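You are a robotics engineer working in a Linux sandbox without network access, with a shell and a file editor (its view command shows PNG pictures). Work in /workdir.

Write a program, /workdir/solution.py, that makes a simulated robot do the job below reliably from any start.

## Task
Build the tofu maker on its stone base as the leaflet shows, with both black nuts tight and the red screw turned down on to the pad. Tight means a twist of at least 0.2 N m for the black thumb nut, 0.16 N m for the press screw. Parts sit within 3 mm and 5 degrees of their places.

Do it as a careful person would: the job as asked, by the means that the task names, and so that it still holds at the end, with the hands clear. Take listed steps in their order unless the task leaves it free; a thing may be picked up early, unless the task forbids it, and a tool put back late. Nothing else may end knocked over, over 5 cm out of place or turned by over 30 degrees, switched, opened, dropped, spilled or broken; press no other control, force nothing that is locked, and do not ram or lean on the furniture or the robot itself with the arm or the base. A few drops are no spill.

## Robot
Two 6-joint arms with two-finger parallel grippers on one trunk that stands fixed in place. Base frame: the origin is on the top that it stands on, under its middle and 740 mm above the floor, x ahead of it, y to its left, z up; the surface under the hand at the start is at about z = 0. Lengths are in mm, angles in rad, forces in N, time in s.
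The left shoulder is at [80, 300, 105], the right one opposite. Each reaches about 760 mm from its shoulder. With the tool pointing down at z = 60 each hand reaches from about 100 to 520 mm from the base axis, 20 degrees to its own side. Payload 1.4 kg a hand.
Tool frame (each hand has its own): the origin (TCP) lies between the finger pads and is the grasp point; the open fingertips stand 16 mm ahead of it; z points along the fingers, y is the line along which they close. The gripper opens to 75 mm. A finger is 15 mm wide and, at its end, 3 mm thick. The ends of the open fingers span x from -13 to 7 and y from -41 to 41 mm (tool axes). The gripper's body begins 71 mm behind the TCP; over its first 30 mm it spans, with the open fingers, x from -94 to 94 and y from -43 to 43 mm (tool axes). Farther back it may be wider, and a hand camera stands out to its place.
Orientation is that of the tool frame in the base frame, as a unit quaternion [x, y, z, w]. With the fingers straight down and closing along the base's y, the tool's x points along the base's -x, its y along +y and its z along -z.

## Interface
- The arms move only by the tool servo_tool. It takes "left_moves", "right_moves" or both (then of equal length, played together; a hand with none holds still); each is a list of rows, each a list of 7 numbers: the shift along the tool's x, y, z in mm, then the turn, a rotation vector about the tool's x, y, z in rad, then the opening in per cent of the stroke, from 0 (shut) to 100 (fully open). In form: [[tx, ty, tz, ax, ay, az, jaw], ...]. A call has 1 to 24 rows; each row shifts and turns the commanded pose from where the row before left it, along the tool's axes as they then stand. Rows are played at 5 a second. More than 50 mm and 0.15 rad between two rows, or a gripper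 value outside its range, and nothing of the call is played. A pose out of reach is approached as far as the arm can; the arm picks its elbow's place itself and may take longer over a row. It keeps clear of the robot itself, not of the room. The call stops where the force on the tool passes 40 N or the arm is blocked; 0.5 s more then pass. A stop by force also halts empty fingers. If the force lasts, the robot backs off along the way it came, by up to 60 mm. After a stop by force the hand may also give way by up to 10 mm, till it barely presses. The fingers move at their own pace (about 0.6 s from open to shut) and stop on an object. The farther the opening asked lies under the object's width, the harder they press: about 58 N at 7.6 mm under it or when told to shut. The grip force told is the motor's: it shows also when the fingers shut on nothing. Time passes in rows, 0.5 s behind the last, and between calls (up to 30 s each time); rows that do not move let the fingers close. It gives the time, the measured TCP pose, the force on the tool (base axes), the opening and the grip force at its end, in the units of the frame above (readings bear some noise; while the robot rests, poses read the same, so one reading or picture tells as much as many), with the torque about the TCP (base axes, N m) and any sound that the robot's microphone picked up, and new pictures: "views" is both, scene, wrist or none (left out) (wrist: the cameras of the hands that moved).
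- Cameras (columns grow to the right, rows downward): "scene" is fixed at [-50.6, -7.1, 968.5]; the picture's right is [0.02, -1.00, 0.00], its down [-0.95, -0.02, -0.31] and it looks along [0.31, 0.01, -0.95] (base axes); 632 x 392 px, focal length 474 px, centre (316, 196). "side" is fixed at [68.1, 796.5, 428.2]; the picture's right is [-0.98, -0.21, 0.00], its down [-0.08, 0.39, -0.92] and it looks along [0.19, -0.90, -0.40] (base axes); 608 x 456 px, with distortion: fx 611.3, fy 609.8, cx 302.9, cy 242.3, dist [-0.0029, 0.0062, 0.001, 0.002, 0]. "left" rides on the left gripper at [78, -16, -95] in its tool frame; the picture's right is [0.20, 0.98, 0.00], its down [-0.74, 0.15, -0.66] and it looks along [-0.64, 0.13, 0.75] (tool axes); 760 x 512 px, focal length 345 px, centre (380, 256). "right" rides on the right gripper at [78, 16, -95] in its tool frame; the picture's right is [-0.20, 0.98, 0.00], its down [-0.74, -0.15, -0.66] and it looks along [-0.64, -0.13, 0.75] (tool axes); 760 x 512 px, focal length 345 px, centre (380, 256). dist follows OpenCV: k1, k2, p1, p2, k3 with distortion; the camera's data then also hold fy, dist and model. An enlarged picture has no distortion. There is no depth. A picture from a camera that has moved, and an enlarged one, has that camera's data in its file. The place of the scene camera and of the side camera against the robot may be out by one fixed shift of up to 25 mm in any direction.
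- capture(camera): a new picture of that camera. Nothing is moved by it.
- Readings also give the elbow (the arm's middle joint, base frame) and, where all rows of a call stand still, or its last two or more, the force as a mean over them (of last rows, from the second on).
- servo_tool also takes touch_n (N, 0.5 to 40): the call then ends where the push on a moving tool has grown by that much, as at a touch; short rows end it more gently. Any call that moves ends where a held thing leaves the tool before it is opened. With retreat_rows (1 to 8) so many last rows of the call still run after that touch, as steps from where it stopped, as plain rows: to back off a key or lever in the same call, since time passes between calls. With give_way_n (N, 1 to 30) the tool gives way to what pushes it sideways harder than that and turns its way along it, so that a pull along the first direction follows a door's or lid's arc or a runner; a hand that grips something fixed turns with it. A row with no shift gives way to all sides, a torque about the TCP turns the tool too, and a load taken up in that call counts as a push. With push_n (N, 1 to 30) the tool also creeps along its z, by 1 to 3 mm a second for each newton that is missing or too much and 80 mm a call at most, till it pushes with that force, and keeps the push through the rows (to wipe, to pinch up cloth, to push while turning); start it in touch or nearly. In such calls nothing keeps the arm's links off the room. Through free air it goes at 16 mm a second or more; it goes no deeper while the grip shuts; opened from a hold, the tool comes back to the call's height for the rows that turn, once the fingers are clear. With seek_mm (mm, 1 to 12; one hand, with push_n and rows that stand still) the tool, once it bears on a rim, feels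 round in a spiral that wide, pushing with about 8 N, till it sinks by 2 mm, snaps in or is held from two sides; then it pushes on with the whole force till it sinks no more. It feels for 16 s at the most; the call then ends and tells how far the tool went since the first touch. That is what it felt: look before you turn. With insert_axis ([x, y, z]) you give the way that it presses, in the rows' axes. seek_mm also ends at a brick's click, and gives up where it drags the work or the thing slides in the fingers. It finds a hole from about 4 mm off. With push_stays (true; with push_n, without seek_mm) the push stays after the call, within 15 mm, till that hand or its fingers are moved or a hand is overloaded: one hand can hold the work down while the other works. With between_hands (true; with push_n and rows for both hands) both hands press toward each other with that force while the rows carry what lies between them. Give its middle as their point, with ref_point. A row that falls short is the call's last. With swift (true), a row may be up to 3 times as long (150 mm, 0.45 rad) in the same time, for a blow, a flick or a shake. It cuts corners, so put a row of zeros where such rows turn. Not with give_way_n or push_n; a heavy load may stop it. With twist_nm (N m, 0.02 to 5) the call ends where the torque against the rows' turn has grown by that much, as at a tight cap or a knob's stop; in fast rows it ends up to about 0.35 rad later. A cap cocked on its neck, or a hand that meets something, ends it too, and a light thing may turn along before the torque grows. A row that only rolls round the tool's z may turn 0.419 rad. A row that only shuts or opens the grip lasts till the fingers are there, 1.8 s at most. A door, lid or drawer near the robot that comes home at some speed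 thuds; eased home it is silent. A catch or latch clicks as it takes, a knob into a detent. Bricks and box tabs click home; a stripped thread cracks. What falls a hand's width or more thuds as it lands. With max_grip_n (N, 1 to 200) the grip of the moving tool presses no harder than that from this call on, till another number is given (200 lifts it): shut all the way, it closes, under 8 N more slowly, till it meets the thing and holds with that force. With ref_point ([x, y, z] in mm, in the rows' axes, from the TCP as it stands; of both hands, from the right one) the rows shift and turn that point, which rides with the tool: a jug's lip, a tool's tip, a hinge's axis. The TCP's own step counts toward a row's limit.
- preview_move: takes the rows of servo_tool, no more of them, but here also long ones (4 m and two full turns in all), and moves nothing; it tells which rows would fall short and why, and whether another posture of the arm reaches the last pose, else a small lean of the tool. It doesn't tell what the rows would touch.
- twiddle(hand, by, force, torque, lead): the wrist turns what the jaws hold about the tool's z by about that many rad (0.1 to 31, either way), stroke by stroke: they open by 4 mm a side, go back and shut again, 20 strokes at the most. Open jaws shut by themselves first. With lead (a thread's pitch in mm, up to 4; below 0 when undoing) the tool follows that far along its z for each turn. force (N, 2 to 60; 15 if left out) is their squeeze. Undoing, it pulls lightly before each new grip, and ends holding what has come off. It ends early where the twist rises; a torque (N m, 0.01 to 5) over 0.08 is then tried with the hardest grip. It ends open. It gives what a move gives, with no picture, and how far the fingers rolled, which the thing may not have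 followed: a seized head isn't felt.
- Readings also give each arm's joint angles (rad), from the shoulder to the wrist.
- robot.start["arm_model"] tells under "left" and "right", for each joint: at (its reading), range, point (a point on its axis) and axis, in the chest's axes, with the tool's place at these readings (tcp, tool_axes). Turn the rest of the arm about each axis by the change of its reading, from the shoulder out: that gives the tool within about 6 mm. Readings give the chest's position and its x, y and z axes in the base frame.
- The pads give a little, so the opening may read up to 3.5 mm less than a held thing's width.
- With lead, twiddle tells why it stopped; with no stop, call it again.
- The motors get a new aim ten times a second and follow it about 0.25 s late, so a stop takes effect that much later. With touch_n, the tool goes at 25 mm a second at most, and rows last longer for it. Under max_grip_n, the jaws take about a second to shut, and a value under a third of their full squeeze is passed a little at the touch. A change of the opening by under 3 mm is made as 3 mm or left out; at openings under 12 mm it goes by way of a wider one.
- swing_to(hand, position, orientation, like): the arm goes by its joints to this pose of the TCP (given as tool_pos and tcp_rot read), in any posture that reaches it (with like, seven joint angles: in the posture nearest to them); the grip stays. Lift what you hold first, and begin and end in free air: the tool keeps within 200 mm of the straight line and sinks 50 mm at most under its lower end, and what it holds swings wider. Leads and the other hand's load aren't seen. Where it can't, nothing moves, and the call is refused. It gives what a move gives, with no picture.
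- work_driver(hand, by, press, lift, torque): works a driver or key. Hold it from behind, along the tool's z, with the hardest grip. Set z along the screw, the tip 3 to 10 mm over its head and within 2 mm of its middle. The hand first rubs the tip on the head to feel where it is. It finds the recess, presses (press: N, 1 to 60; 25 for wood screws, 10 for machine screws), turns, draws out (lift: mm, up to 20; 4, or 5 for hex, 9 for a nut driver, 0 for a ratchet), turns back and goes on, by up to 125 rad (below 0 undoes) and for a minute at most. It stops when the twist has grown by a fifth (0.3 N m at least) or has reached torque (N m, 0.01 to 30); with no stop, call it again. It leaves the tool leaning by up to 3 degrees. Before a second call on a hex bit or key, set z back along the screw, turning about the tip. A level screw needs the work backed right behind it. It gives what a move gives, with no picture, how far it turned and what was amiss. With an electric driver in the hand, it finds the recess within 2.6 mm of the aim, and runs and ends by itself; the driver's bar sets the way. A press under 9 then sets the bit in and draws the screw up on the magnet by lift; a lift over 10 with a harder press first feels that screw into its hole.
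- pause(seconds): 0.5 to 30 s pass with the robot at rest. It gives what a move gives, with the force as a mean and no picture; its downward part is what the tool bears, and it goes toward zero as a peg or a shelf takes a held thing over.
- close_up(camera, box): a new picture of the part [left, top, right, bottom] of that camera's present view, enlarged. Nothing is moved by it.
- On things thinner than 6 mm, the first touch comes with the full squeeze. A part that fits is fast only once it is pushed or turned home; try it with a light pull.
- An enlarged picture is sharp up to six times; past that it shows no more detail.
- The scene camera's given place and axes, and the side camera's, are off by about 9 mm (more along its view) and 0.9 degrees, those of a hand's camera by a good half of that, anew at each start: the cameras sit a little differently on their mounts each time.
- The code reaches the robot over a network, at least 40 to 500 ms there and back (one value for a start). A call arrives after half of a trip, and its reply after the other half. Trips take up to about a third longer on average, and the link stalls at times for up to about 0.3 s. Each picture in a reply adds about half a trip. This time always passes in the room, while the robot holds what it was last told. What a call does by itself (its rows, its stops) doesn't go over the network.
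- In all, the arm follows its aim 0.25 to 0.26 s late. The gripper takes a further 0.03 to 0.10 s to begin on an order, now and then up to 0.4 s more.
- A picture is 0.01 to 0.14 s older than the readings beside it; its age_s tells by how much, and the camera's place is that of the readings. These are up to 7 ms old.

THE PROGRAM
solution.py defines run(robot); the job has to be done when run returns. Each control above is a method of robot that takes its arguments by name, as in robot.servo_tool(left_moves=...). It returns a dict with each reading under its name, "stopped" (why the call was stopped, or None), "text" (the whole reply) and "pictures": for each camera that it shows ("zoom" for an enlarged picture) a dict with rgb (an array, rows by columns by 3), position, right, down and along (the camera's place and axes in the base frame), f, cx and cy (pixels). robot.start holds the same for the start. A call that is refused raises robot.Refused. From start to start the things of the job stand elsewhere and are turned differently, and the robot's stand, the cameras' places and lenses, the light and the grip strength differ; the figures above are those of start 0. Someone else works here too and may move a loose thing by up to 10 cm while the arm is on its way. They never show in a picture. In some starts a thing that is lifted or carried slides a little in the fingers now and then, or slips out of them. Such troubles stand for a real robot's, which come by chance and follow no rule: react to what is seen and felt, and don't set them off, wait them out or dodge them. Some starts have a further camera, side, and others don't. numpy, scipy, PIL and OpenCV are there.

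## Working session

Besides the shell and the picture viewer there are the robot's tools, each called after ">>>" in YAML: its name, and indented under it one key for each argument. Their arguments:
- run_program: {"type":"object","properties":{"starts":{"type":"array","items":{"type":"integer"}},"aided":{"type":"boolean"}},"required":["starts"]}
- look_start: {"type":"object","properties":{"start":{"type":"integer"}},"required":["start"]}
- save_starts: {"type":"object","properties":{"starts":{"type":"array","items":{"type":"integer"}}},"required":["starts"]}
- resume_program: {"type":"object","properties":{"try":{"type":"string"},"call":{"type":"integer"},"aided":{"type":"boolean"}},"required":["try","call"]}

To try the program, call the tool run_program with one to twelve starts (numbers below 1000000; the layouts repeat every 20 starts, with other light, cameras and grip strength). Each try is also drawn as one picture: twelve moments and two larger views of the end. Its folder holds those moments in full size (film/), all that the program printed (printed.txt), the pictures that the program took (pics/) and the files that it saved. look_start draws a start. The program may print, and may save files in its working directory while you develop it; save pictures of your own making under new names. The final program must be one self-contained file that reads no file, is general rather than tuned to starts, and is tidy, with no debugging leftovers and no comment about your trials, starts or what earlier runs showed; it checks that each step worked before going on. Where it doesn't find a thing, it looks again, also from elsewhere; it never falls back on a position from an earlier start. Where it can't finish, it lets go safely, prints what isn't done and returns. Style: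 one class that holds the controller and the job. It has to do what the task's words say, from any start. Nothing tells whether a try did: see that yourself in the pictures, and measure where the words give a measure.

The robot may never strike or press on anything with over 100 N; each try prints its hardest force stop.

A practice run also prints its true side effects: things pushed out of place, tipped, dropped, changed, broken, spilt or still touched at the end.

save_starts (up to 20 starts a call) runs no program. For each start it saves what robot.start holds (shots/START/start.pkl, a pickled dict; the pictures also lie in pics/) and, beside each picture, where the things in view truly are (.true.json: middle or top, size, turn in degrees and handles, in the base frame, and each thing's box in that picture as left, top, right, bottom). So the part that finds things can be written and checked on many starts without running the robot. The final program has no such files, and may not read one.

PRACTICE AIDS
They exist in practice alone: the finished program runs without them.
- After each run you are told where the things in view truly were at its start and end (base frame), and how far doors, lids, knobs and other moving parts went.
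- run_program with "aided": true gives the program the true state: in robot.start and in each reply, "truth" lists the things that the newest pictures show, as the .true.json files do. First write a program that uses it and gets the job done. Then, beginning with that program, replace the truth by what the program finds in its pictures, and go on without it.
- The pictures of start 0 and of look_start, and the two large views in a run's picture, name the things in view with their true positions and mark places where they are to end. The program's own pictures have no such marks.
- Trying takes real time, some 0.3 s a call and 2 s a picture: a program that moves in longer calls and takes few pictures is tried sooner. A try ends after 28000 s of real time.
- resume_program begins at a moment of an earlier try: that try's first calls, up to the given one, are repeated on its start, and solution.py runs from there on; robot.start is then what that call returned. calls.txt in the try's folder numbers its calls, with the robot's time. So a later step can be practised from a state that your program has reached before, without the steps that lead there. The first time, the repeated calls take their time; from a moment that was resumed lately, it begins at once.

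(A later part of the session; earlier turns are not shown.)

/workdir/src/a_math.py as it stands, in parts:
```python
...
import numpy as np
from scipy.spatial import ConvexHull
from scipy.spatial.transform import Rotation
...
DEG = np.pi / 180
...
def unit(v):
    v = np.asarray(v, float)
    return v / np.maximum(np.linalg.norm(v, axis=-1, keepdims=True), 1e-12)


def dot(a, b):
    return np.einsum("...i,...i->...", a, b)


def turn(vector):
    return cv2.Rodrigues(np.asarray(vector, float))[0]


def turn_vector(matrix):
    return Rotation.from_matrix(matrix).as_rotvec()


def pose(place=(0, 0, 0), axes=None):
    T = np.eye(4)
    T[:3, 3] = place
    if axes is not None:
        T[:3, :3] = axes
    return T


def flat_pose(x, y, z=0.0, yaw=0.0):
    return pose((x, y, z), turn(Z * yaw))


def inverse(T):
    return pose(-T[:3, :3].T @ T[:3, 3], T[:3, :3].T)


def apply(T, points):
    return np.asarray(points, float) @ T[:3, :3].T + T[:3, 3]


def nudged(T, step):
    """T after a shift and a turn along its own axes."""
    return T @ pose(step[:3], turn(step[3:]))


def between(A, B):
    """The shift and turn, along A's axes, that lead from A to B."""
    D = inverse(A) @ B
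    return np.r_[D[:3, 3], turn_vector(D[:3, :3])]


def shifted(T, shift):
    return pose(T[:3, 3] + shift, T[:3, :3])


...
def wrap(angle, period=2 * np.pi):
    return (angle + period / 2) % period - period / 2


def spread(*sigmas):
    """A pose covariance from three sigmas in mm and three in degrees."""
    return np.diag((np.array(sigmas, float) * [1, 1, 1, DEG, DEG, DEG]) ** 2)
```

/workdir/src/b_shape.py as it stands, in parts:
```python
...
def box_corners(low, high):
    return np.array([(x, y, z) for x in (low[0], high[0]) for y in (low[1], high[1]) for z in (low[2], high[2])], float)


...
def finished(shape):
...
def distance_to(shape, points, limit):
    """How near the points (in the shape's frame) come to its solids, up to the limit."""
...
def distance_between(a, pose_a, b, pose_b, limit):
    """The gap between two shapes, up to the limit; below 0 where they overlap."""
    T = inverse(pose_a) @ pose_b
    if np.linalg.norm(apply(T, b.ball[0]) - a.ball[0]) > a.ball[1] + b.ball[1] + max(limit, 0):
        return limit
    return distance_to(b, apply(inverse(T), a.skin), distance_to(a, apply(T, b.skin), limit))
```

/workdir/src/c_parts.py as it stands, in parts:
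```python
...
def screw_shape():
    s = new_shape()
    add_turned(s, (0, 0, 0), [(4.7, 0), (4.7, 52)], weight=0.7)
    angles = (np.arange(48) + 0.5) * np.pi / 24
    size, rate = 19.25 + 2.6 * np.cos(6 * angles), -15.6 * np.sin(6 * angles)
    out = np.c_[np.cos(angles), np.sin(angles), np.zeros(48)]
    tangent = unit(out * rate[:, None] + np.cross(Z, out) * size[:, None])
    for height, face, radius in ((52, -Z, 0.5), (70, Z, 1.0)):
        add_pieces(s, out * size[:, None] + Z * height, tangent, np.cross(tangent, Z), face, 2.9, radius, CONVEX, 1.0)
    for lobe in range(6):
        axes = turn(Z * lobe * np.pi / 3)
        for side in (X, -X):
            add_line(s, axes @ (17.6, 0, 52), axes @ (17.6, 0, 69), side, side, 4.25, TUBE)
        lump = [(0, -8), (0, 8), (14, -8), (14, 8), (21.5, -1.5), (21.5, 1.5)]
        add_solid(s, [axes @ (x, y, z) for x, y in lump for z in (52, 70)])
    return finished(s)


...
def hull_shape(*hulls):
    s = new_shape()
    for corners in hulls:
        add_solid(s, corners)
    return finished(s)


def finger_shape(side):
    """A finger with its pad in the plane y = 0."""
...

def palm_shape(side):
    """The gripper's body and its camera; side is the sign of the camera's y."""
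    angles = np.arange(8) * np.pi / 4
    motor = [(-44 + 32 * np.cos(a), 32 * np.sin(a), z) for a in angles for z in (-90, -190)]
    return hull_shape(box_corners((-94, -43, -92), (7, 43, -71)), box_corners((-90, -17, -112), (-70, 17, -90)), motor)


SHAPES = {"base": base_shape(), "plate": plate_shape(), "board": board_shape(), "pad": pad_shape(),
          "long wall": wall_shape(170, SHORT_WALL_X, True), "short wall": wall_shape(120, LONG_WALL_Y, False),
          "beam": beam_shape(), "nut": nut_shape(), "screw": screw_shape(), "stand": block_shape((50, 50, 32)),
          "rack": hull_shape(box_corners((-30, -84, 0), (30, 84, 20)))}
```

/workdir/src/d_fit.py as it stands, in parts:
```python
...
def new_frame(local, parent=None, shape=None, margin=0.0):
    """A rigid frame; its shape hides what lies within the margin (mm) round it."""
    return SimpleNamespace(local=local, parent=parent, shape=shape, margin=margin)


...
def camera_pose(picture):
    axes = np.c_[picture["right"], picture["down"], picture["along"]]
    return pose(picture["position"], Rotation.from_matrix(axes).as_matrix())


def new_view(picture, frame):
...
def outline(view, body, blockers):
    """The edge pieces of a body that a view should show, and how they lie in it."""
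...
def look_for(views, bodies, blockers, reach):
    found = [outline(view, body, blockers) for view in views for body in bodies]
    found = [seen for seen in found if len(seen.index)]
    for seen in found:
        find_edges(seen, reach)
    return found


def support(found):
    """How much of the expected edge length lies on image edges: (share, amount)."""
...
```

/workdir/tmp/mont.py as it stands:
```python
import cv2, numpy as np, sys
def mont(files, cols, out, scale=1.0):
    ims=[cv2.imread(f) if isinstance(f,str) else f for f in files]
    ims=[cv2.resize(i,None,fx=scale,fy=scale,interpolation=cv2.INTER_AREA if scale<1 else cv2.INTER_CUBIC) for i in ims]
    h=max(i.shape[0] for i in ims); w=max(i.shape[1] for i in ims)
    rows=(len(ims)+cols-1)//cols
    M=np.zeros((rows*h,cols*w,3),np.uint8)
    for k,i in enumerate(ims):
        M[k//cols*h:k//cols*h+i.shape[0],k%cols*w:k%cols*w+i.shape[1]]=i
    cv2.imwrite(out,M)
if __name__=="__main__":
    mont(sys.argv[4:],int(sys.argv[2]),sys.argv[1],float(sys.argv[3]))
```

View /workdir/tmp/a.png

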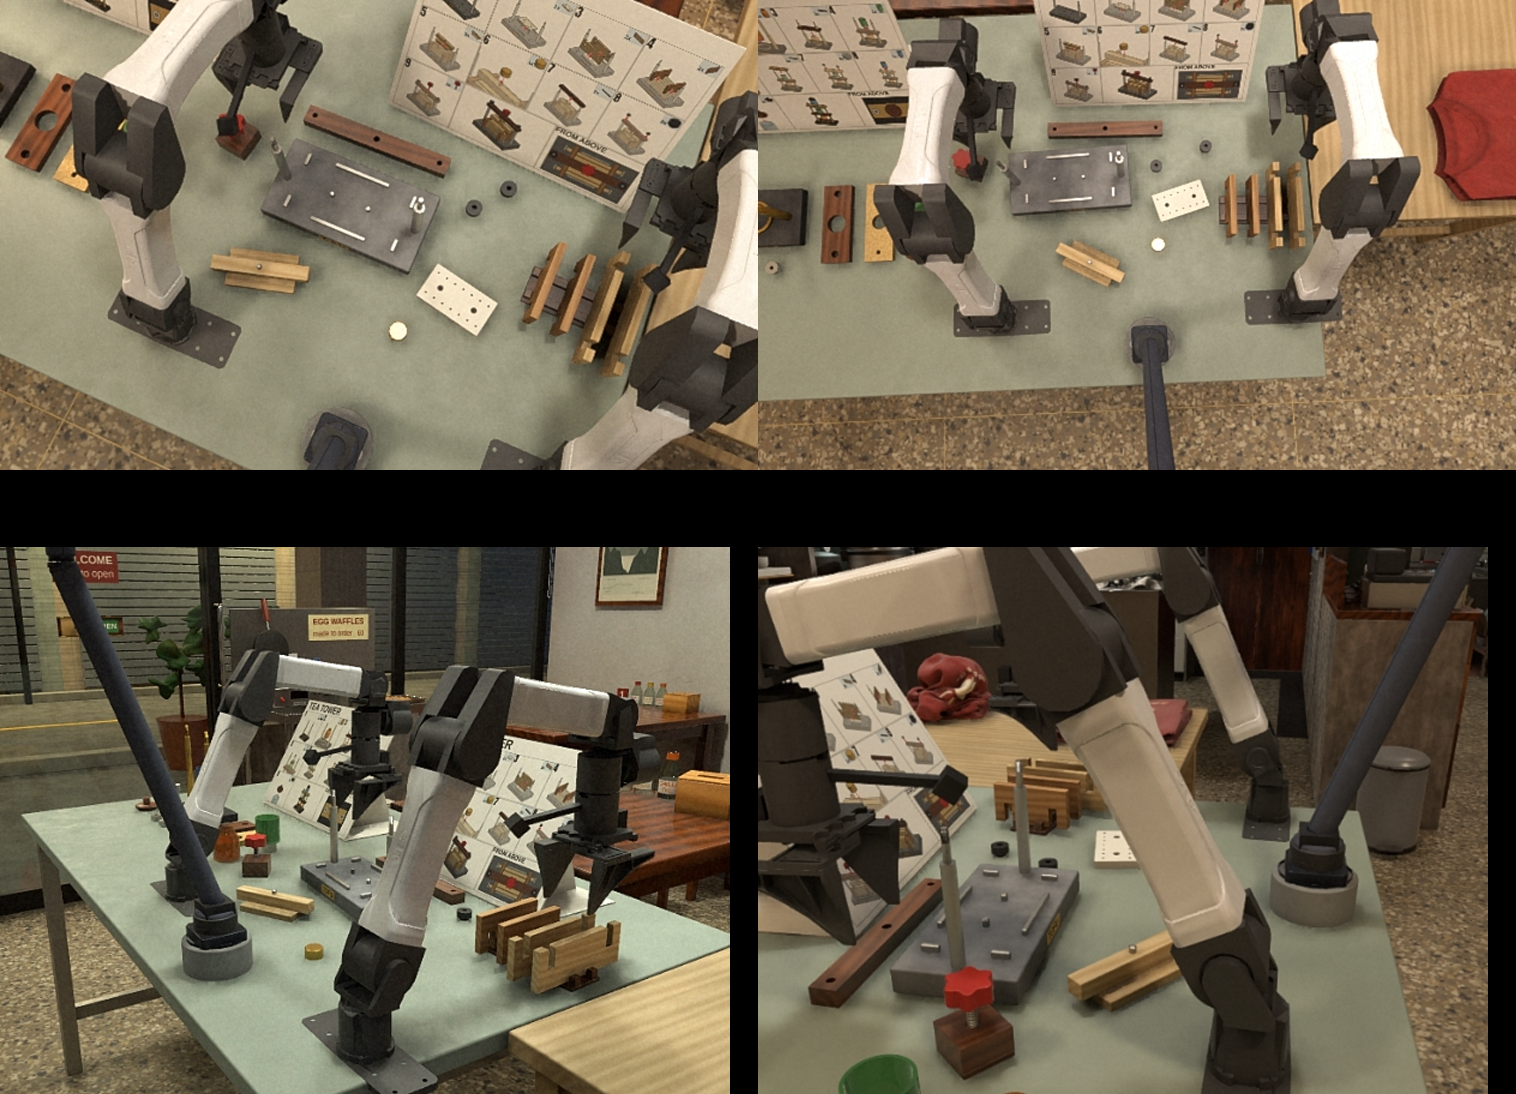

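```bash
cd /workdir && cat > src/e_arm.py <<'EOF'


# ---------------------------------------------------------------- arm kinematics

JOINTS = [0, 1, 3, 4, 5, 6]
STROKE = 75.0

# An arm's error has 30 terms: for each joint an offset, a backlash, a sag and a passing play, then the tool's offset.
OFFSET, BACKLASH, SAG, PLAY, TOOL = (slice(6 * i, 6 * i + 6) for i in range(5))
ERROR_SIGMA = np.r_[np.array([1, 0.6, 0.8, 1.2, 1.5, 3.5, 0.08, 0.03, 0.03, 0.04, 0.08, 0.05,
                              0.01, 0.3, 0.5, 0.6, 0.6, 0.1, 0.07, 0.06, 0.07, 0.1, 0.1, 0.1]) * DEG,
                    1.5, 1.0, 2.0, 0.3 * DEG, 0.3 * DEG, 0.3 * DEG]


def new_linkage(start, hand):
    model = start["arm_model"][hand]
    chest = pose(start["chest position"], Rotation.from_matrix(np.array(start["chest axes"]).T).as_matrix())
    tool = pose(model["tcp"], Rotation.from_matrix(np.array(model["tool_axes"]).T).as_matrix())
    return SimpleNamespace(at=np.array(model["at"])[JOINTS], range=np.array(model["range"])[JOINTS],
                           point=apply(chest, np.array(model["point"])[JOINTS]), tool=chest @ tool,
                           axis=unit(np.array(model["axis"])[JOINTS] @ chest[:3, :3].T))


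def forward(linkage, angles):
    """The tool's pose, and a point and the direction of each joint's axis."""
    T, points, axes = np.eye(4), [], []
    for point, axis, change in zip(linkage.point, linkage.axis, angles - linkage.at):
        points.append(T[:3, :3] @ point + T[:3, 3])
        axes.append(T[:3, :3] @ axis)
        R = turn(axis * change)
        T = T @ pose(point - R @ point, R)
    return T @ linkage.tool, np.array(points), np.array(axes)


def gap(A, B):
    """The shift and the turn, along the base's axes, that lead from A to B."""
    return np.r_[B[:3, 3] - A[:3, 3], turn_vector(B[:3, :3] @ A[:3, :3].T)]


def jacobian(T, points, axes):
    return np.vstack([cross(axes, T[:3, 3] - points).T, axes.T])


def solve_joints(linkage, goal, angles):
    """The joint angles nearest to the given ones that reach the goal, or None."""
    scale = np.array([1, 1, 1, 200, 200, 200])
    for _ in range(25):
        T, points, axes = forward(linkage, angles)
        miss = gap(T, goal) * scale
        if np.abs(miss).max() < 0.01:
            return angles
        J = jacobian(T, points, axes) * scale[:, None]
        step = np.linalg.solve(J.T @ J + 10 * np.eye(6), J.T @ miss)
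        angles = angles + step * min(1, 0.5 / np.abs(step).max())
    return None


def hand_pose(place, heading, lean=0.0):
    """Fingers down, the hand camera looking toward the heading, the fingers leaning that way (both in rad)."""
    return pose(place, turn(Z * heading) @ turn(-Y * lean) @ np.diag([-1.0, 1, -1]))


def read_pose(reply, hand):
    return pose(reply[hand + "_tool_pos"], Rotation.from_quat(reply[hand + "_tcp_rot"]).as_matrix())


def read_joints(reply, hand):
    return np.array(reply[hand + "_joint angles"])[JOINTS]


def new_arm(start, hand):
    """Angles are as read, way is each joint's last direction, and a joint rests within band of its aim less droop."""
    tool = new_frame(read_pose(start, hand))
    error = np.zeros(len(ERROR_SIGMA))
    error[BACKLASH] = np.array([-0.1, 0, 0, -0.02, -0.07, -0.02]) * DEG
    return SimpleNamespace(
        hand=hand, linkage=new_linkage(start, hand), tool=tool, command=tool.local, error=error,
        camera=new_frame(inverse(tool.local) @ camera_pose(start["pictures"][hand]), tool),
        fingers=[new_frame(np.eye(4), tool, FINGERS[side], 1.5) for side in (1, -1)],
        palm=new_frame(np.eye(4), tool, PALM, 2.0), lens=new_frame(np.eye(4), tool, LENSES[hand]),
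        angles=read_joints(start, hand), way=np.zeros(6), droop=np.zeros(6), band=np.full(6, 0.45 * DEG),
        jaw=STROKE, opening=STROKE, force=np.zeros(3), torque=np.zeros(3), held=None)


def error_terms(arm, angles, way):
    """The matrix that turns an arm's error terms into joint angle errors."""
    T, points, axes = forward(arm.linkage, angles)
    load = dot(cross(apply(T, (-44, 0, -90)) - points, -Z), axes) / 300
    return np.hstack([np.eye(6), np.diag(way), np.diag(load), np.eye(6), np.zeros((6, 6))])


def true_pose(arm, angles, way=np.zeros(6)):
    """Where the tool truly is at these readings."""
    return nudged(forward(arm.linkage, angles + error_terms(arm, angles, way) @ arm.error)[0], arm.error[TOOL])


def error_effect(arm):
    """How the tool's true pose, along its own axes, changes with the arm's error terms."""
    T, points, axes = forward(arm.linkage, arm.angles)
    effect = np.kron(np.eye(2), T[:3, :3].T) @ jacobian(T, points, axes) @ error_terms(arm, arm.angles, arm.way)
    effect[:, TOOL] = np.eye(6)
    return effect


def angles_for(arm, goal, near=None, margin=1.5 * DEG):
    """The readings at which the tool is truly at the goal, or None if that is out of the joints' range."""
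    if near is None:
        offset = goal[:3, 3] - arm.linkage.point[0]
        bearing = np.arctan2(offset[1], offset[0])
        near = np.array([-bearing, 0.5, 1.4, 1.1, np.pi / 2, wrap(np.arctan2(-goal[1, 0], -goal[0, 0]) - bearing)])
    angles = solve_joints(arm.linkage, goal @ inverse(nudged(np.eye(4), arm.error[TOOL])), near)
    if angles is None:
        return None
    angles = angles - error_terms(arm, angles, np.zeros(6)) @ arm.error
    return angles if joint_room(arm, angles) > margin else None


def joint_room(arm, angles):
    return min((angles - arm.linkage.range[:, 0]).min(), (arm.linkage.range[:, 1] - angles).min())


def path_through(arm, poses, near):
    """The readings for each of a row of poses, or None if one is out of reach."""
    path = [near]
    for goal in poses:
        path.append(angles_for(arm, goal, path[-1]))
        if path[-1] is None:
            return None
    return np.array(path)


def straight(start, goal, step=15.0):
    """Poses along the straight way to the goal."""
    way = gap(start, goal)
    count = int(max(np.linalg.norm(way[:3]), 150 * np.linalg.norm(way[3:])) / step) + 1
    return [pose(start[:3, 3] + way[:3] * s, turn(way[3:] * s) @ start[:3, :3]) for s in np.arange(1, count + 1) / count]


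def paced(arm, path, pace):
    """The path at one entry a row: pace mm a row at the most, easing in and out."""
    poses = [forward(arm.linkage, angles)[0] for angles in path]
    steps = np.array([gap(a, b) for a, b in zip(poses, poses[1:])])
    rows = np.maximum(np.linalg.norm(steps[:, :3], axis=1) / pace, np.linalg.norm(steps[:, 3:], axis=1) / 0.12)
    run = np.r_[0, np.cumsum(rows + 1e-6)]
    rates = np.ones(int(np.ceil(run[-1])) + (2 if run[-1] > 1.5 else 0))
    if len(rates) > 3:
        rates[0], rates[-2:] = 0.45, (0.6, 0.25)
    marks = np.cumsum(rates) / rates.sum() * run[-1]
    return np.column_stack([np.interp(marks, run, column) for column in np.asarray(path).T])


def aims_for(arm, path):
    """The joint aims that make the joints follow the path in spite of friction and backlash."""
    aim = solve_joints(arm.linkage, arm.command, arm.angles)
    lag = np.clip(aim - arm.angles - arm.droop, -2 * arm.band, 2 * arm.band)
    before, way, aims = arm.angles + arm.error[BACKLASH] * arm.way, arm.way.copy(), []
    for angles in path:
        step = angles - before
        moving = np.abs(step) > 0.02 * DEG
        way = np.where(moving, np.sign(step), way)
        firm = np.clip(0.7 + np.abs(angles - arm.angles) / (2 * DEG), 0, 1) * arm.band
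        lag = np.where(moving, way * np.where(firm < arm.band, np.maximum(lag * way, firm), firm), lag)
        before = np.where(moving, angles, before)
        aims.append(angles - arm.error[BACKLASH] * way + arm.droop + lag)
    return aims
EOF
python3 - <<'EOF'
p='/workdir/src/a_math.py'; s=open(p).read()
s=s.replace('''def turn(vector):''','''def cross(a, b):
    a, b = np.asarray(a, float), np.asarray(b, float)
    return a[..., [1, 2, 0]] * b[..., [2, 0, 1]] - a[..., [2, 0, 1]] * b[..., [1, 2, 0]]


def turn(vector):''')
s=s.replace("from scipy.spatial import ConvexHull","from scipy.linalg import block_diag\nfrom scipy.spatial import ConvexHull")
open(p,'w').write(s)
for f in ('b_shape','c_parts','d_fit'):
    p=f'/workdir/src/{f}.py'; s=open(p).read().replace('np.cross(','cross('); open(p,'w').write(s)
p='/workdir/src/c_parts.py'; s=open(p).read()
i=s.index('def palm_shape'); j=s.index('SHAPES =')
s=s[:i]+'''def palm_shape():
    angles = np.arange(8) * np.pi / 4
    motor = [(-44 + 34 * np.cos(a), 34 * np.sin(a), z) for a in angles for z in (-90, -200)]
    return hull_shape(box_corners((-94, -43, -92), (7, 43, -71)), box_corners((-90, -17, -112), (-70, 17, -90)), motor)


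def lens_shape(side):
    """The hand camera on its stalk; side is the sign of its y."""
    axes = np.array([[-0.203 * side, 0.979, 0], [-0.738, -0.153 * side, -0.657], [-0.643, -0.133 * side, 0.754]])
    cube = box_corners((-12, -12, -25), (12, 12, 0)) @ axes + (78, 16 * side, -95)
    stalk = np.vstack([box_corners((-6, -6, -6), (6, 6, 6)) + end for end in ((-15, 0, -135), (80, 17 * side, -112))])
    return hull_shape(cube, stalk)


FINGERS = {side: finger_shape(side) for side in (1, -1)}
PALM = palm_shape()
LENSES = {"left": lens_shape(-1), "right": lens_shape(1)}
'''+s[j:]
open(p,'w').write(s)
EOF
cat > src/g_core.py <<'EOF'


# ---------------------------------------------------------------- the controller and the job

ON_TABLE = spread(0.15, 0.15, 0.02, 0.02, 0.02, 0.08)
IN_HAND = spread(0.4, 0.1, 0.4, 0.15, 0.6, 0.15)


class Trouble(Exception):
    """A step cannot be finished."""


class TofuBuilder:
    def __init__(self, robot):
        self.robot = robot
        self.cov = np.zeros((0, 0))
        self.things = []
        self.obstacles = []
        self.arms = [new_arm(robot.start, hand) for hand in ("left", "right")]
        self.left, self.right = self.arms
        for arm in self.arms:
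            self.enrol(arm, np.diag(ERROR_SIGMA ** 2))
        self.scene = new_frame(camera_pose(robot.start["pictures"]["scene"]))
        self.enrol(self.scene, spread(11, 11, 15, 0.7, 0.7, 0.7))
        self.note(robot.start)

    # ------------------------------------------------------------ what is believed
    # One Kalman filter holds the arms' errors, the scene camera's pose and the poses of all things.

    def enrol(self, owner, cov):
        owner.block = slice(len(self.cov), len(self.cov) + len(cov))
        self.cov = block_diag(self.cov, cov)

    def loosen(self, owner, cov):
        self.cov[owner.block, owner.block] += cov

    def add_thing(self, kind, place, cov):
        thing = new_frame(place, None, SHAPES[kind], 0.5)
        thing.kind, thing.placed, thing.share = kind, False, 0.0
        self.enrol(thing, cov)
        self.things.append(thing)
        return thing

    def relocate(self, thing, place, cov, parent=None):
        """Starts a thing's estimate afresh."""
        thing.local, thing.parent = place, parent
        self.cov[thing.block, :] = self.cov[:, thing.block] = 0
        self.loosen(thing, cov)

    def note(self, reply):
        """Takes in the readings of a reply."""
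        for arm in self.arms:
            read = read_joints(reply, arm.hand)
            angles = solve_joints(arm.linkage, read_pose(reply, arm.hand), read)
            angles = read if angles is None else angles
            change = angles - arm.angles
            arm.angles, arm.way = angles, np.clip(arm.way + change / (0.12 * DEG), -1, 1)
            kept = np.ones(len(arm.error))
            kept[PLAY] = np.exp(-np.abs(change) / (2 * DEG) - 0.15 * (np.abs(change).max() > 1e-5))
            arm.error *= kept
            self.cov[arm.block, :] *= kept[:, None]
            self.cov[:, arm.block] *= kept
            self.loosen(arm, np.diag((1 - kept ** 2) * ERROR_SIGMA ** 2))
            arm.tool.local = true_pose(arm, arm.angles, arm.way)
            arm.opening = reply[arm.hand + "_opening"]
            arm.force, arm.torque = (np.array(reply[arm.hand + key]) for key in ("_wrist_force", "_ft_torque"))
            for finger, side in zip(arm.fingers, (1, -1)):
                finger.local = pose(Y * side * arm.opening / 2)

    def blockers(self):
        return self.things + [part for arm in self.arms for part in arm.fingers + [arm.palm]]

    def effect_on(self, frames):
        """How the frames' poses change with the filter's state."""
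        effect = np.zeros((6 * len(frames), len(self.cov)))
        for i, frame in enumerate(frames):
            arm = next((arm for arm in self.arms if arm.tool is frame), None)
            effect[6 * i:6 * i + 6, (arm or frame).block] = error_effect(arm) if arm else np.eye(6)
        return effect

    def observe(self, views, skip=()):
        """Fits the things to the views and updates the belief; gives the things that were seen where expected."""
        blockers = self.blockers()
        bodies = [thing for thing in self.things if not any(thing is other for other in skip)
                  and sum(outline(view, thing, blockers).weight.sum() for view in views) > 4]
        for thing in self.things:
            thing.share = 0.0
            self.loosen(thing, ON_TABLE if thing.parent is None else IN_HAND)
        eyes = {id(eye): eye for eye in (view.frame.parent or view.frame for view in views)}
        while bodies:
            frames = list(eyes.values()) + bodies
            homes = [frame.local for frame in frames]
            effect = self.effect_on(frames)
            prior = effect @ self.cov @ effect.T + 1e-10 * np.eye(len(effect))
            cov = fit(views, bodies, blockers, frames, prior)
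            moved = np.concatenate([between(home, frame.local) for home, frame in zip(homes, frames)])
            for body in bodies:
                body.share = support(look_for(views, [body], blockers, 3))[0]
            for frame, home in zip(frames, homes):
                frame.local = home
            if min(body.share for body in bodies) >= 0.33:
                gain = np.linalg.solve(prior, effect @ self.cov).T
                self.cov += gain @ (cov - prior) @ gain.T
                self.cov = (self.cov + self.cov.T) / 2
                self.correct(gain @ moved)
                break
            limit = min(0.33, min(body.share for body in bodies) + 0.1)
            bodies = [body for body in bodies if body.share >= limit]
        return bodies

    def correct(self, step):
        for frame in self.things + [self.scene]:
            frame.local = nudged(frame.local, step[frame.block])
        for arm in self.arms:
            arm.error += step[arm.block]
            arm.tool.local = true_pose(arm, arm.angles, arm.way)

    def calibrate(self, arm, pictures):
        """Finds how the hand camera sits on its mount, from the open fingers in its pictures."""
        views = [new_view(picture, arm.camera) for picture in pictures]
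        mount, prior = arm.camera.local, spread(4, 4, 8, 0.35, 0.35, 0.35)
        trials = []
        for shift in [np.zeros(3)] + [way * axis for axis in np.diag([5.0, 5, 10]) for way in (1, -1)]:
            arm.camera.local = nudged(mount, np.r_[shift, 0, 0, 0])
            fit(views, arm.fingers, [], [arm.camera], prior, 12, [mount])
            trials.append((support(look_for(views, arm.fingers, [], 3))[0], arm.camera.local))
        share, arm.camera.local = max(trials, key=lambda trial: trial[0])
        return share

    # ------------------------------------------------------------ moving

    def play(self, arm, aims, jaws=None, rest=0, look=False, **options):
        """Sends joint aims to the robot as rows, then rest rows that stand still; gives the last reply."""
        jaws = [arm.jaw] * len(aims) if jaws is None else jaws
        poses = [arm.command] + [forward(arm.linkage, aim)[0] for aim in aims]
        poses += poses[-1:] * rest
        jaws = list(jaws) + [jaws[-1] if len(jaws) else arm.jaw] * rest
        rows = [[*map(float, between(a, b)), float(np.clip(100 * jaw / STROKE, 0, 100))]
                for a, b, jaw in zip(poses, poses[1:], jaws)]
        for first in range(0, len(rows), 24):
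            last = min(first + 24, len(rows))
            views = {"views": "wrist"} if look and last == len(rows) else {}
            reply = self.robot.servo_tool(**{arm.hand + "_moves": rows[first:last]}, **views, **options)
            arm.command, arm.jaw = poses[last], jaws[last - 1]
            self.note(reply)
            if reply["stopped"] or "approached as far as" in reply["text"]:
                arm.command = read_pose(reply, arm.hand)
                arm.stopped = reply["stopped"] or "out of reach"
                return reply
        arm.stopped = None
        if look:
            arm.view = new_view(reply["pictures"][arm.hand], arm.camera)
            arm.seen = self.observe([arm.view])
        return reply

    def follow(self, arm, path, pace=30.0, look=False, free=True, **options):
        """Moves along a path of joint readings. In free air, learns how far the joints rest from their aims."""
        start = arm.angles
        aims = aims_for(arm, paced(arm, path, pace))
        reply = self.play(arm, aims, rest=1 if look else 0, look=look, **options)
        if free and not arm.stopped:
            sure = (np.abs(arm.angles - start) > 0.4 * DEG) & (np.abs(path[-1] - path[-2]) > 0.05 * DEG)
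            way = np.sign(path[-1] - path[-2])
            surprise = np.where(sure, aims[-1] - arm.angles - arm.droop - arm.band * way, 0)
            arm.droop += 0.4 * surprise
            arm.band = np.clip(arm.band + 0.12 * surprise * way, 0.15 * DEG, 0.9 * DEG)
        return reply

    def glide(self, arm, goal, pace=20.0, **options):
        """Moves the tool straight to a true pose."""
        path = path_through(arm, straight(arm.tool.local, goal), arm.angles)
        if path is None:
            raise Trouble("a pose is out of the %s arm's reach" % arm.hand)
        return self.follow(arm, path, pace, **options)

    def look(self, arm):
        return self.play(arm, [], rest=1, look=True)

    def set_jaw(self, arm, opening, rest=1, **options):
        arm.jaw = opening
        return self.play(arm, [], rest=1 + rest, **options)

    # ------------------------------------------------------------ keeping clear

    def clearance(self, arm, angles, opening, skip=(), load=None, limit=30.0):
        """How near hand, wrist and load (a shape and its pose in the tool) come to anything, up to the limit."""
        T = true_pose(arm, angles)
        parts = [(finger.shape, T @ pose(Y * side * opening / 2)) for finger, side in zip(arm.fingers, (1, -1))]
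        parts += [(PALM, T), (arm.lens.shape, T)] + ([(load[0], T @ load[1])] if load else [])
        joints = forward(arm.linkage, angles)[1]
        limbs = np.vstack([np.linspace(joints[2], joints[3], 7), joints[4:]])
        for shape, place in parts[2:]:
            limit = min(limit, apply(place, shape.skin)[:, 2].min())
        for body in self.things + self.obstacles:
            if body.parent is None and not any(body is other for other in skip):
                limit = distance_to(body.shape, apply(inverse(body.local), limbs), limit + 45) - 45
                for shape, place in parts:
                    limit = distance_between(body.shape, body.local, shape, place, limit)
        return limit

    def lifted(self, arm, place, height, near):
        """The readings with the tool straight above a pose, leaning outward no more than it has to."""
        outward = unit((place[:3, 3] - arm.linkage.point[0]) * (1, 1, 0))
        for lean in np.arange(0, 60, 4) * DEG:
            goal = pose((*place[:2, 3], height), turn(cross(outward, Z) * lean) @ place[:3, :3])
            angles = angles_for(arm, goal, near, 3 * DEG)
            if angles is not None:
                return angles
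        return None

    def rise(self, arm, angles, height):
        """The path straight up from a posture."""
        place, path = true_pose(arm, angles), [angles]
        for level in np.arange(height, place[2, 3] + 5, -20.0)[::-1]:
            path.append(self.lifted(arm, place, level, path[-1]))
            if path[-1] is None:
                return None
        return path

    def route(self, arm, goal):
        """Legs of a clear way to the goal readings: up, across and down, as low as can be."""
        load = arm.held and (arm.held.shape, arm.held.local)
        opening = max(arm.opening, arm.jaw)
        ends = [true_pose(arm, angles)[2, 3] for angles in (arm.angles, goal)]
        best = (-np.inf, None)
        for height in [0] + list(np.arange(max(ends), 340, 25.0)):
            up, down = self.rise(arm, arm.angles, height), self.rise(arm, goal, height)
            if up and down:
                count = int(np.abs(down[-1] - up[-1]).max() / (2.5 * DEG)) + 2
                across = list(np.linspace(up[-1], down[-1], count))
                least = 18.0
                for angles in across[::-1]:
                    least = self.clearance(arm, angles, opening, (), load, least)
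                    if least < best[0] + 1:
                        break
                if least >= best[0] + 1:
                    best = (least, [leg for leg in (up, across, down[::-1]) if len(leg) > 1])
                if least >= 17:
                    break
        if best[0] < 6:
            raise Trouble("the %s arm finds no clear way" % arm.hand)
        return best[1]

    def travel(self, arm, goal, look=False):
        """Goes to a true pose by a clear way."""
        angles = angles_for(arm, goal)
        if angles is None:
            raise Trouble("a pose is out of the %s arm's reach" % arm.hand)
        legs = self.route(arm, angles)
        for leg in legs:
            self.follow(arm, np.array([arm.angles] + leg[1:]), 25.0 if arm.held else 35.0, look and leg is legs[-1])
            if arm.stopped:
                raise Trouble("the %s arm was stopped on its way: %s" % (arm.hand, arm.stopped))
EOF
cat > build.sh <<'EOF'
#!/bin/bash
# build.sh final | build.sh <dev file>
cd /workdir
if [ "$1" = final ]; then cat src/*.py > solution.py; else cat $(ls src/*.py | grep -v z_run) tmp/devjob.py "$1" > solution.py; fi
python3 -m py_compile solution.py && wc -l solution.py
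EOF
chmod +x build.sh
cat > tmp/devjob.py <<'EOF'


# ======================= dev only
import pickle, time, traceback
np.set_printoptions(precision=2,suppress=True,linewidth=170)
NAMES={'tofu maker base':'base','drain plate':'plate','long mould wall':'long wall','short mould wall':'short wall','pressing board':'board','pressure pad':'pad','cross beam':'beam','black thumb nut':'nut','press screw':'screw','drying rack':'rack','screw stand':'stand'}
def d6(v): return np.r_[v[:3],v[3:]/DEG]
LOG=[None]
def log(*a):
    if LOG[0] is None: LOG[0]=open('log.txt','w')
    print(*a,file=LOG[0],flush=True)
def overlay(view,bodies,blockers,scale=1):
    im=cv2.resize(view.rgb[...,::-1],None,fx=scale,fy=scale,interpolation=cv2.INTER_CUBIC).copy()
    for b in bodies:
        s=outline(view,b,blockers)
        for p,a,l,lb in zip(s.pixel,s.along,s.length,s.limb):
            q=[tuple((((p+k*a*min(l,14)*0.25)+0.5)*scale*16-8).astype(int).tolist()) for k in(-1,1)]
            cv2.line(im,q[0],q[1],(0,255,0) if lb else (255,255,0),1,cv2.LINE_AA,4)
    return im
class Counting:
    def __init__(s,r): s._r=r; s.n=0; s.start=r.start; s.Refused=r.Refused; s.last=r.start; s.truth=r.start.get('truth')
    def __getattr__(s,k):
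        f=getattr(s._r,k)
        def g(**kw):
            s.n+=1; r=f(**kw)
            if 't' in r: s.last=r
            if r.get('truth'): s.truth=r['truth']
            extra=[l for l in r['text'].split('\n') if not l.startswith(('t:','left_','right_','chest','left joints','right joints','taken'))]
            if extra and k!='preview_move': log(f'  #{s.n} TEXT',extra)
            return r
        return g
class Dev(TofuBuilder):
    def __init__(s,robot):
        s.npic=0
        super().__init__(Counting(robot))
    def from_truth(s):
        for t in s.robot.start['truth']:
            if t['name'] in NAMES:
                k=NAMES[t['name']]
                s.add_thing(k,flat_pose(*t['centre'][:2],t['foot_top_z'][0],t['yaw']*DEG),spread(1,1,1,3,3,3) if k=='screw' else spread(1,1,.6,.8,.3,1) if 'wall' in k else spread(1,1,.05,.03,.03,1))
    def observe(s,views,*a,**k):
        r=super().observe(views,*a,**k)
        s.npic+=1
        cv2.imwrite(f'o{s.robot.n:04d}.jpg',overlay(views[0],s.things,s.blockers()))
        log(f'  #{s.robot.n} t={s.robot.last["t"]} seen',' '.join(f"{b.kind}:{b.share:.2f}{'' if any(b is x for x in r) else '!'}" for b in s.things if b.share))
        return r
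    def follow(s,arm,path,*a,**k):
        r=super().follow(arm,path,*a,**k)
        log(f'#{s.robot.n} {arm.hand} at',arm.tool.local[:3,3],'miss',d6(gap(arm.tool.local,true_pose(arm,path[-1]))),'F',arm.force,arm.stopped or '')
        return r
EOF
cat > tmp/t1.py <<'EOF'
def run(robot):
    s=Dev(robot); s.from_truth(); L,R=s.arms
    for a in s.arms: log('mount',s.calibrate(a,[robot.start['pictures'][a.hand]]),a.camera.local[:3,3])
    for a in s.arms: s.observe([new_view(robot.start['pictures'][a.hand],a.camera)])
    s.travel(R,hand_pose((250,-450,200),-40*DEG,20*DEG))
    s.travel(L,hand_pose((260,160,220),-20*DEG,22*DEG),True)
    base=[t for t in s.things if t.kind=='base'][0]
    s.set_jaw(L,20)
    s.travel(L,base.local@hand_pose((0,0,140),0,0),True)
    rng=np.random.default_rng(0)
    for i in range(5):
        off=np.r_[rng.uniform(-3,3),rng.uniform(-30,30),rng.uniform(70,110)]
        for k in range(5):
            goal=base.local@hand_pose(off,0,0)
            s.glide(L,goal,look=True)
            log('   ==',i,k,d6(gap(L.tool.local,base.local@hand_pose(off,0,0))))
    log('droop',L.droop/DEG,'band',L.band/DEG); log((L.error[:24]/DEG).reshape(4,6),d6(L.error[24:]))
    # touch the slab
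    s.glide(L,base.local@hand_pose((0,-20,60),0,0),look=True)
    for z in (54,51,49,47,45,43,41,39,37):
        aims=aims_for(L,paced(L,path_through(L,[base.local@hand_pose((0,-20,z),0,0)],L.angles),5)) if z>50 else [solve_joints(L.linkage,shifted(L.command,-2*Z),L.angles)]
        s.play(L,aims,rest=2,look=True)
        log('   touch',z,(inverse(base.local)@L.tool.local)[:3,3],L.force,'cmd-read',d6(gap(read_pose(s.robot.last,'left'),L.command)))
    s.glide(L,base.local@hand_pose((0,-20,60),0,0),look=True)
    log(s.robot.preview_move(left_moves=[[0,0,-5,0,0,0,20]]))
    c0=L.command
    r=s.robot.servo_tool(left_moves=[[0,0,5,0,0,0,25]]*6,touch_n=5); s.note(r); log('touch stop',r['stopped'],'read-c0',d6(gap(c0,read_pose(r,'left'))),L.force)
    for dz in (0,-10,-10,10,-10):
        r=s.robot.servo_tool(left_moves=[[0,0,dz,0,0,0,25],[0,0,0,0,0,0,25]]); s.note(r); log('then',dz,'read-c0',d6(gap(c0,read_pose(r,'left'))),L.force)
    G=shifted(c0,30*Z)
    r=s.robot.swing_to(hand='left',position=G[:3,3].tolist(),orientation=Rotation.from_matrix(G[:3,:3]).as_quat().tolist()); s.note(r); log('swing',d6(gap(G,read_pose(r,'left'))))
    for dz in (0,-10,10):
        r=s.robot.servo_tool(left_moves=[[0,0,dz,0,0,0,25],[0,0,0,0,0,0,25]]); s.note(r); log('then',dz,d6(gap(G,read_pose(r,'left'))),L.force)
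EOF
./build.sh tmp/t1.py
cat > tmp/dev.py <<'EOF'
import pickle,sys,glob,json,time,os
for _f in sorted(glob.glob('/workdir/src/*.py'))+['/workdir/tmp/devjob.py']:
    if 'z_run' not in _f: exec(compile(open(_f).read(),_f,'exec'))
from mont import mont
def load_start(k):
    s=pickle.load(open(f'/workdir/shots/{k}/start.pkl','rb'))
    tr={}
    for f in sorted(glob.glob(f'/workdir/shots/{k}/pics/*.true.json')):
        for t in json.load(open(f))['things']: tr[(t['name'],*t['centre'])]=t
    s['truth']=list(tr.values()); return s
EOF
cd tmp && cat > x.py <<'EOF'
from dev import *
for k in (1,13,4):
    st=load_start(k); s=Dev(SimpleNamespace(start=st,Refused=Exception)); s.from_truth(); L,R=s.arms
    t=time.time()
    for a in s.arms: print('mount',s.calibrate(a,[st['pictures'][a.hand]]),a.camera.local[:3,3])
    print(time.time()-t)
    for a in s.arms: print([(b.kind,round(b.share,2)) for b in s.observe([new_view(st['pictures'][a.hand],a.camera)])],a.error[:6]/DEG)
    print(time.time()-t)
    legs=s.route(L,angles_for(L,hand_pose((260,160,220),-20*DEG,22*DEG))); print([len(l) for l in legs],time.time()-t,[true_pose(L,l[-1])[:3,3] for l in legs])
    legs=s.route(R,angles_for(R,hand_pose((250,-450,200),-40*DEG,20*DEG))); print([len(l) for l in legs],time.time()-t,[true_pose(R,l[-1])[:3,3] for l in legs])
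EOF
python3 x.py
```

```text
1050 solution.py
mount 0.7921343561316609 [ 64.14 -16.45 -86.78]
mount 0.7899934868994224 [ 76.84  10.12 -95.12]
0.30084848403930664
[('base', np.float64(0.76)), ('beam', np.float64(0.96)), ('screw', np.float64(0.75)), ('stand', np.float64(0.91))] [ 0.22 -0.13 -0.16 -0.19  0.12 -0.89]
[('long wall', np.float64(0.82)), ('short wall', np.float64(0.8)), ('long wall', np.float64(0.76)), ('short wall', np.float64(0.83)), ('nut', np.float64(0.74))] [-0.27  1.21 -1.3   3.21  0.41  4.41]
0.8784048557281494
[7, 16] 0.9640123844146729 [array([397.9, 295.1, 220. ]), array([260., 160., 220.])]
[18] 0.996934175491333 [array([ 250.02, -450.02,  200.05])]
mount 0.7977844164192512 [ 74.5  -19.62 -98.75]
mount 0.7848437851929985 [ 76.42  13.58 -91.85]
0.31219053268432617
[('base', np.float64(0.49)), ('beam', np.float64(0.9)), ('screw', np.float64(0.71)), ('stand', np.float64(0.69))] [ 0.71 -0.27 -0.18 -0.28  0.6  -3.3 ]
[('long wall', np.float64(0.88)), ('long wall', np.float64(0.6)), ('nut', np.float64(0.75))] [ 0.56 -0.09 -0.72  1.15  0.94  0.42]
0.8220930099487305
[6, 16] 0.8985867500305176 [array([397.56, 295.53, 220.  ]), array([260., 160., 220.])]
[17] 0.9224545955657959 [array([ 250., -450.,  200.])]
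mount 0.7718916723711668 [ 78.86 -15.19 -88.12]
mount 0.7696768606989527 [ 79.27  10.78 -95.68]
0.41135692596435547
[('base', np.float64(0.5))] [ 1.02 -0.09 -0.14 -0.03  2.07  0.87]
[('nut', np.float64(0.79))] [-0.1  -0.16 -0.1   0.46  0.72 -1.73]
0.8887605667114258
[7, 15] 0.9724125862121582 [array([397.51, 297.17, 220.  ]), array([260., 160., 220.])]
[17] 0.9973382949829102 [array([ 250., -450.,  200.])]
```

>>> run_program:
  starts: [1]
  aided: true

```text
start 1: the program ran to its end; ended at 86 s after 52 calls; force stops 0; side effects: none; picture: runs/009_start1/film.png
truly, at the start (base frame, mm): tofu maker base middle [331.0, 126.0, 88.0], turned -90.0 degrees; drain plate middle [260.0, -80.0, 6.0], turned -102.0 degrees; long mould wall middle [324.0, -277.0, 40.0], turned -2.0 degrees; short mould wall middle [327.0, -189.0, 40.0], turned -2.0 degrees; long mould wall middle [323.0, -321.0, 40.0], turned -2.0 degrees; short mould wall middle [325.0, -233.0, 40.0], turned -2.0 degrees; pressing board middle [185.0, 210.0, 20.0], turned -74.0 degrees; pressure pad middle [181.0, -17.0, 8.0], turned -82.0 degrees; cross beam middle [449.0, 133.0, 10.0], turned -89.0 degrees; black thumb nut middle [405.0, -52.0, 8.0], turned -109.0 degrees; black thumb nut middle [456.0, -91.0, 8.0], turned -97.0 degrees; press screw middle [365.0, 339.0, 41.0], turned -98.0 degrees; screw stand middle [365.0, 339.0, 16.0], turned -98.0 degrees; drying rack middle [325.0, -255.0, 10.0], turned -2.0 degrees; green leaf glass middle [305.0, 460.0, 38.0], turned -90.0 degrees; amber tea flask middle [210.0, 460.0, 33.0], turned -90.0 degrees
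truly, at the end (base frame, mm): tofu maker base middle [331.0, 126.0, 88.0], turned -90.0 degrees; drain plate middle [260.0, -80.0, 6.0], turned -102.0 degrees; long mould wall middle [324.0, -277.0, 40.0], turned -2.0 degrees; short mould wall middle [327.0, -189.0, 40.0], turned -2.0 degrees; long mould wall middle [323.0, -321.0, 40.0], turned -2.0 degrees; short mould wall middle [325.0, -233.0, 40.0], turned -2.0 degrees; pressing board middle [185.0, 210.0, 20.0], turned -74.0 degrees; pressure pad middle [181.0, -17.0, 8.0], turned -82.0 degrees; cross beam middle [449.0, 133.0, 10.0], turned -89.0 degrees; black thumb nut middle [405.0, -52.0, 8.0], turned -109.0 degrees; black thumb nut middle [456.0, -91.0, 8.0], turned -97.0 degrees; press screw middle [365.0, 339.0, 41.0], turned -98.0 degrees; screw stand middle [365.0, 339.0, 16.0], turned -98.0 degrees; drying rack middle [325.0, -255.0, 10.0], turned -2.0 degrees; tofu maker leaflet middle [602.0, -71.0, 133.0], turned -94.0 degrees; green leaf glass middle [305.0, 460.0, 38.0], turned -90.0 degrees
```

```bash
cd /workdir/runs/009_start1 && grep -v " seen " log.txt | sed 's/  */ /g' | grep -v "^#[0-9]* left at" | cut -c1-420; grep " seen " log.txt | sed -n '3,5p;30p'; tail -3 calls.txt | cut -c1-200
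```

```text
mount 0.7921343561316609 [ 64.14 -16.45 -86.78]
mount 0.7899934868994224 [ 76.84 10.12 -95.12]
#1 right at [ 248.41 -451.37 201.37] miss [ 1.65 1.32 -1.31 0.29 -0.33 -0.51] F [ 1.8 -1.4 2.5] 
 == 0 0 [-1.72 0.54 2.85 -0.46 -0.39 0.1 ]
 == 0 1 [ 0.65 -0.52 2.54 -0.38 -0.26 -0.29]
 == 0 2 [ 1.15 0.1 -0.1 0.2 -0.27 0.23]
 == 0 3 [-0.13 0.31 -0.15 0.18 0.21 -0.23]
 == 0 4 [-0.36 0.2 -0.37 0.04 0.09 0.16]
 == 1 0 [ 2.15 0.07 -1.92 0.3 0.19 -0.29]
 == 1 1 [-1.82 -1.53 -0.61 -0.07 0.19 0.12]
 == 1 2 [ 1.73 0.23 0.83 -0.22 -0.1 -0.03]
 == 1 3 [ 1.18 -0.61 1.06 0.01 -0.24 -0.11]
 == 1 4 [ 0.04 -0.04 0.04 0.13 0.01 0.04]
 == 2 0 [ 0.85 -0.44 0.53 -0.09 -0.21 0.1 ]
 == 2 1 [-0.28 0.61 0.56 0.14 0.17 -0.19]
 == 2 2 [-1.1 -0.11 0.34 0.04 0.24 0.02]
 == 2 3 [-0.47 0.33 -2.03 0.12 0.07 -0.29]
 == 2 4 [-0.82 0.63 -0.64 0.15 0.12 0.09]
 == 3 0 [ 0.19 -0.09 -0.9 -0.05 0.05 -0.05]
 == 3 1 [-0.43 -0.54 0.98 0.18 -0.37 -0.14]
 == 3 2 [-0.46 0.4 1.29 0.04 0.05 0.03]
 == 3 3 [ 1.04 -0.59 0.27 -0.17 -0.17 0.04]
 == 3 4 [ 0.42 0.41 0.41 0.11 -0.07 0.01]
 == 4 0 [-0.9 0.93 -0.21 0.29 0.3 0.08]
 == 4 1 [ 1.38 -0.7 -0.72 -0.22 -0.18 -0.32]
 == 4 2 [ 0.78 0.01 -0.43 -0.03 -0.13 -0.07]
 == 4 3 [-0.69 -0.76 0.62 -0.31 -0.01 -0.21]
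 == 4 4 [-0.12 0.52 0.76 -0.12 0.01 0.17]
droop [-0.1 -0.05 -0.1 -0.02 -0. 0.17] band [0.36 0.65 0.49 0.34 0.38 0.36]
[[ 0.45 -0.01 0.49 -0.84 0.54 -0.9 ]
 [-0.15 -0.03 0. -0.02 -0.06 -0.04]
 [ 0. 0.02 -0.21 0.38 -0.02 -0. ]
 [ 0.04 0.05 0.05 0.04 0.07 0.02]] [ 0.12 -0.37 -2.06 -0.01 0.15 0.03]
 touch 54 [ -0.14 -20.2 53.7 ] [0.2 0. 2.3] cmd-read [-1.96 -1.19 -4.68 0.2 0.7 -0.66]
 touch 51 [ -0.3 -20.48 49.72] [0.5 1. 0.4] cmd-read [-0.48 -0.24 -3.18 0.68 0.19 -0.29]
 touch 49 [ -0.01 -20.22 49.19] [0.5 1.1 1. ] cmd-read [-0.88 0.36 -4.78 0.68 0.19 -0.29]
 touch 47 [ 0.02 -20.22 48.98] [-0.7 0. 3.8] cmd-read [-0.88 0.46 -6.48 0.68 0.19 -0.29]
 touch 45 [ 0.04 -20.22 48.94] [0.6 0. 6.3] cmd-read [-0.88 0.66 -8.38 0.68 0.19 -0.29]
 touch 43 [ 0.05 -20.25 48.93] [ 0.6 -0.3 5.4] cmd-read [ -0.88 0.66 -10.38 0.6 0.27 -0.29]
 touch 41 [ 0.04 -20.24 48.9 ] [ 0.5 -1.6 7.6] cmd-read [ -0.88 0.76 -12.28 0.6 0.27 -0.29]
 touch 39 [ 0.05 -20.25 48.81] [ 2. -2.2 9.5] cmd-read [ -1.08 0.56 -13.88 0.52 0.35 -0.13]
 touch 37 [ 0.07 -20.21 48.87] [ 0.9 -1.1 9.1] cmd-read [ -1.18 0.56 -15.78 0.44 0.27 -0.13]
{'stopped': None, 'text': 'every row is in reach', 'every row is in reach': '', 'truth': [{'name': 'tofu maker base', 'centre': [331.0, 126.0, 88.0], 'size': [250.0, 130.0, 176.0], 'yaw': -90.0, 'tilt': 0, 'foot_top_z': [0.0, 176.0]}, {'name': 'drain plate', 'centre': [260.0, -80.0, 6.0], 'size': [108.0, 60.0, 12.0], 'yaw': -102.0, 'tilt': 0, 'foot_top_z': [0.0, 12.0]}, {'name': 'long mould wall', 'centre': [324.0, -
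 #43 TEXT ["stopped in row 6 (left hand): the force on the tool changed by as much as was asked; the commanded pose now lies on the row's line, as far along as the tool got"]
touch stop stopped in row 6 (left hand): the force on the tool changed by as much as was asked; the commanded pose now lies on the row's line, as far along as the tool got read-c0 [ -0.1 -0.61 -16.4 0.04 -0.51 -0.38] [-2.2 1.7 -0.9]
then 0 read-c0 [ 0. -0.71 -16.2 0.04 -0.51 -0.38] [-0.9 -0.6 0. ]
then -10 read-c0 [ -2.3 1.99 -12.1 0.67 0.15 -0.39] [-0.4 -0.2 -1.3]
then -10 read-c0 [-1.6 1.49 -3.8 0.75 0.39 -0.4 ] [-0.4 -0.1 -2.1]
then 10 read-c0 [ 0.6 -0.91 -7.5 0.19 -0.35 -0.38] [ 1.7 -1.4 0.3]
then -10 read-c0 [-1.5 1.29 -2.6 0.83 0.31 -0.4 ] [-0.6 0. -1.1]
swing [-0.4 0.79 -5.5 0.83 0.47 -0.4 ]
then 0 [-0.2 0.59 -5.4 0.83 0.47 -0.4 ] [-0.6 0.1 -1.8]
then -10 [ 0. 1.29 3.2 0.83 0.47 -0.24] [-0.5 0.5 -2.3]
then 10 [ 1.4 -0.31 0.2 0.59 0.06 -0.23] [ 2.2 -2.1 1.2]
  #3 t=8.3 seen base:0.77 plate:0.95 long wall:0.64 short wall:0.85 short wall:0.91 beam:0.97 nut:0.89 nut:0.70 screw:0.75 stand:0.82
  #5 t=13.9 seen base:0.68 plate:0.84 long wall:0.19! short wall:0.57 long wall:0.00! short wall:0.32! board:0.63 pad:0.84 beam:0.97
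  #6 t=17.3 seen base:0.64 board:0.81 pad:0.87 beam:0.98
  #31 t=58.9 seen base:0.59 board:0.75 pad:0.88 beam:0.98
50 83.9 s servo_tool
51 85.0 s servo_tool
52 86.1 s servo_tool
```

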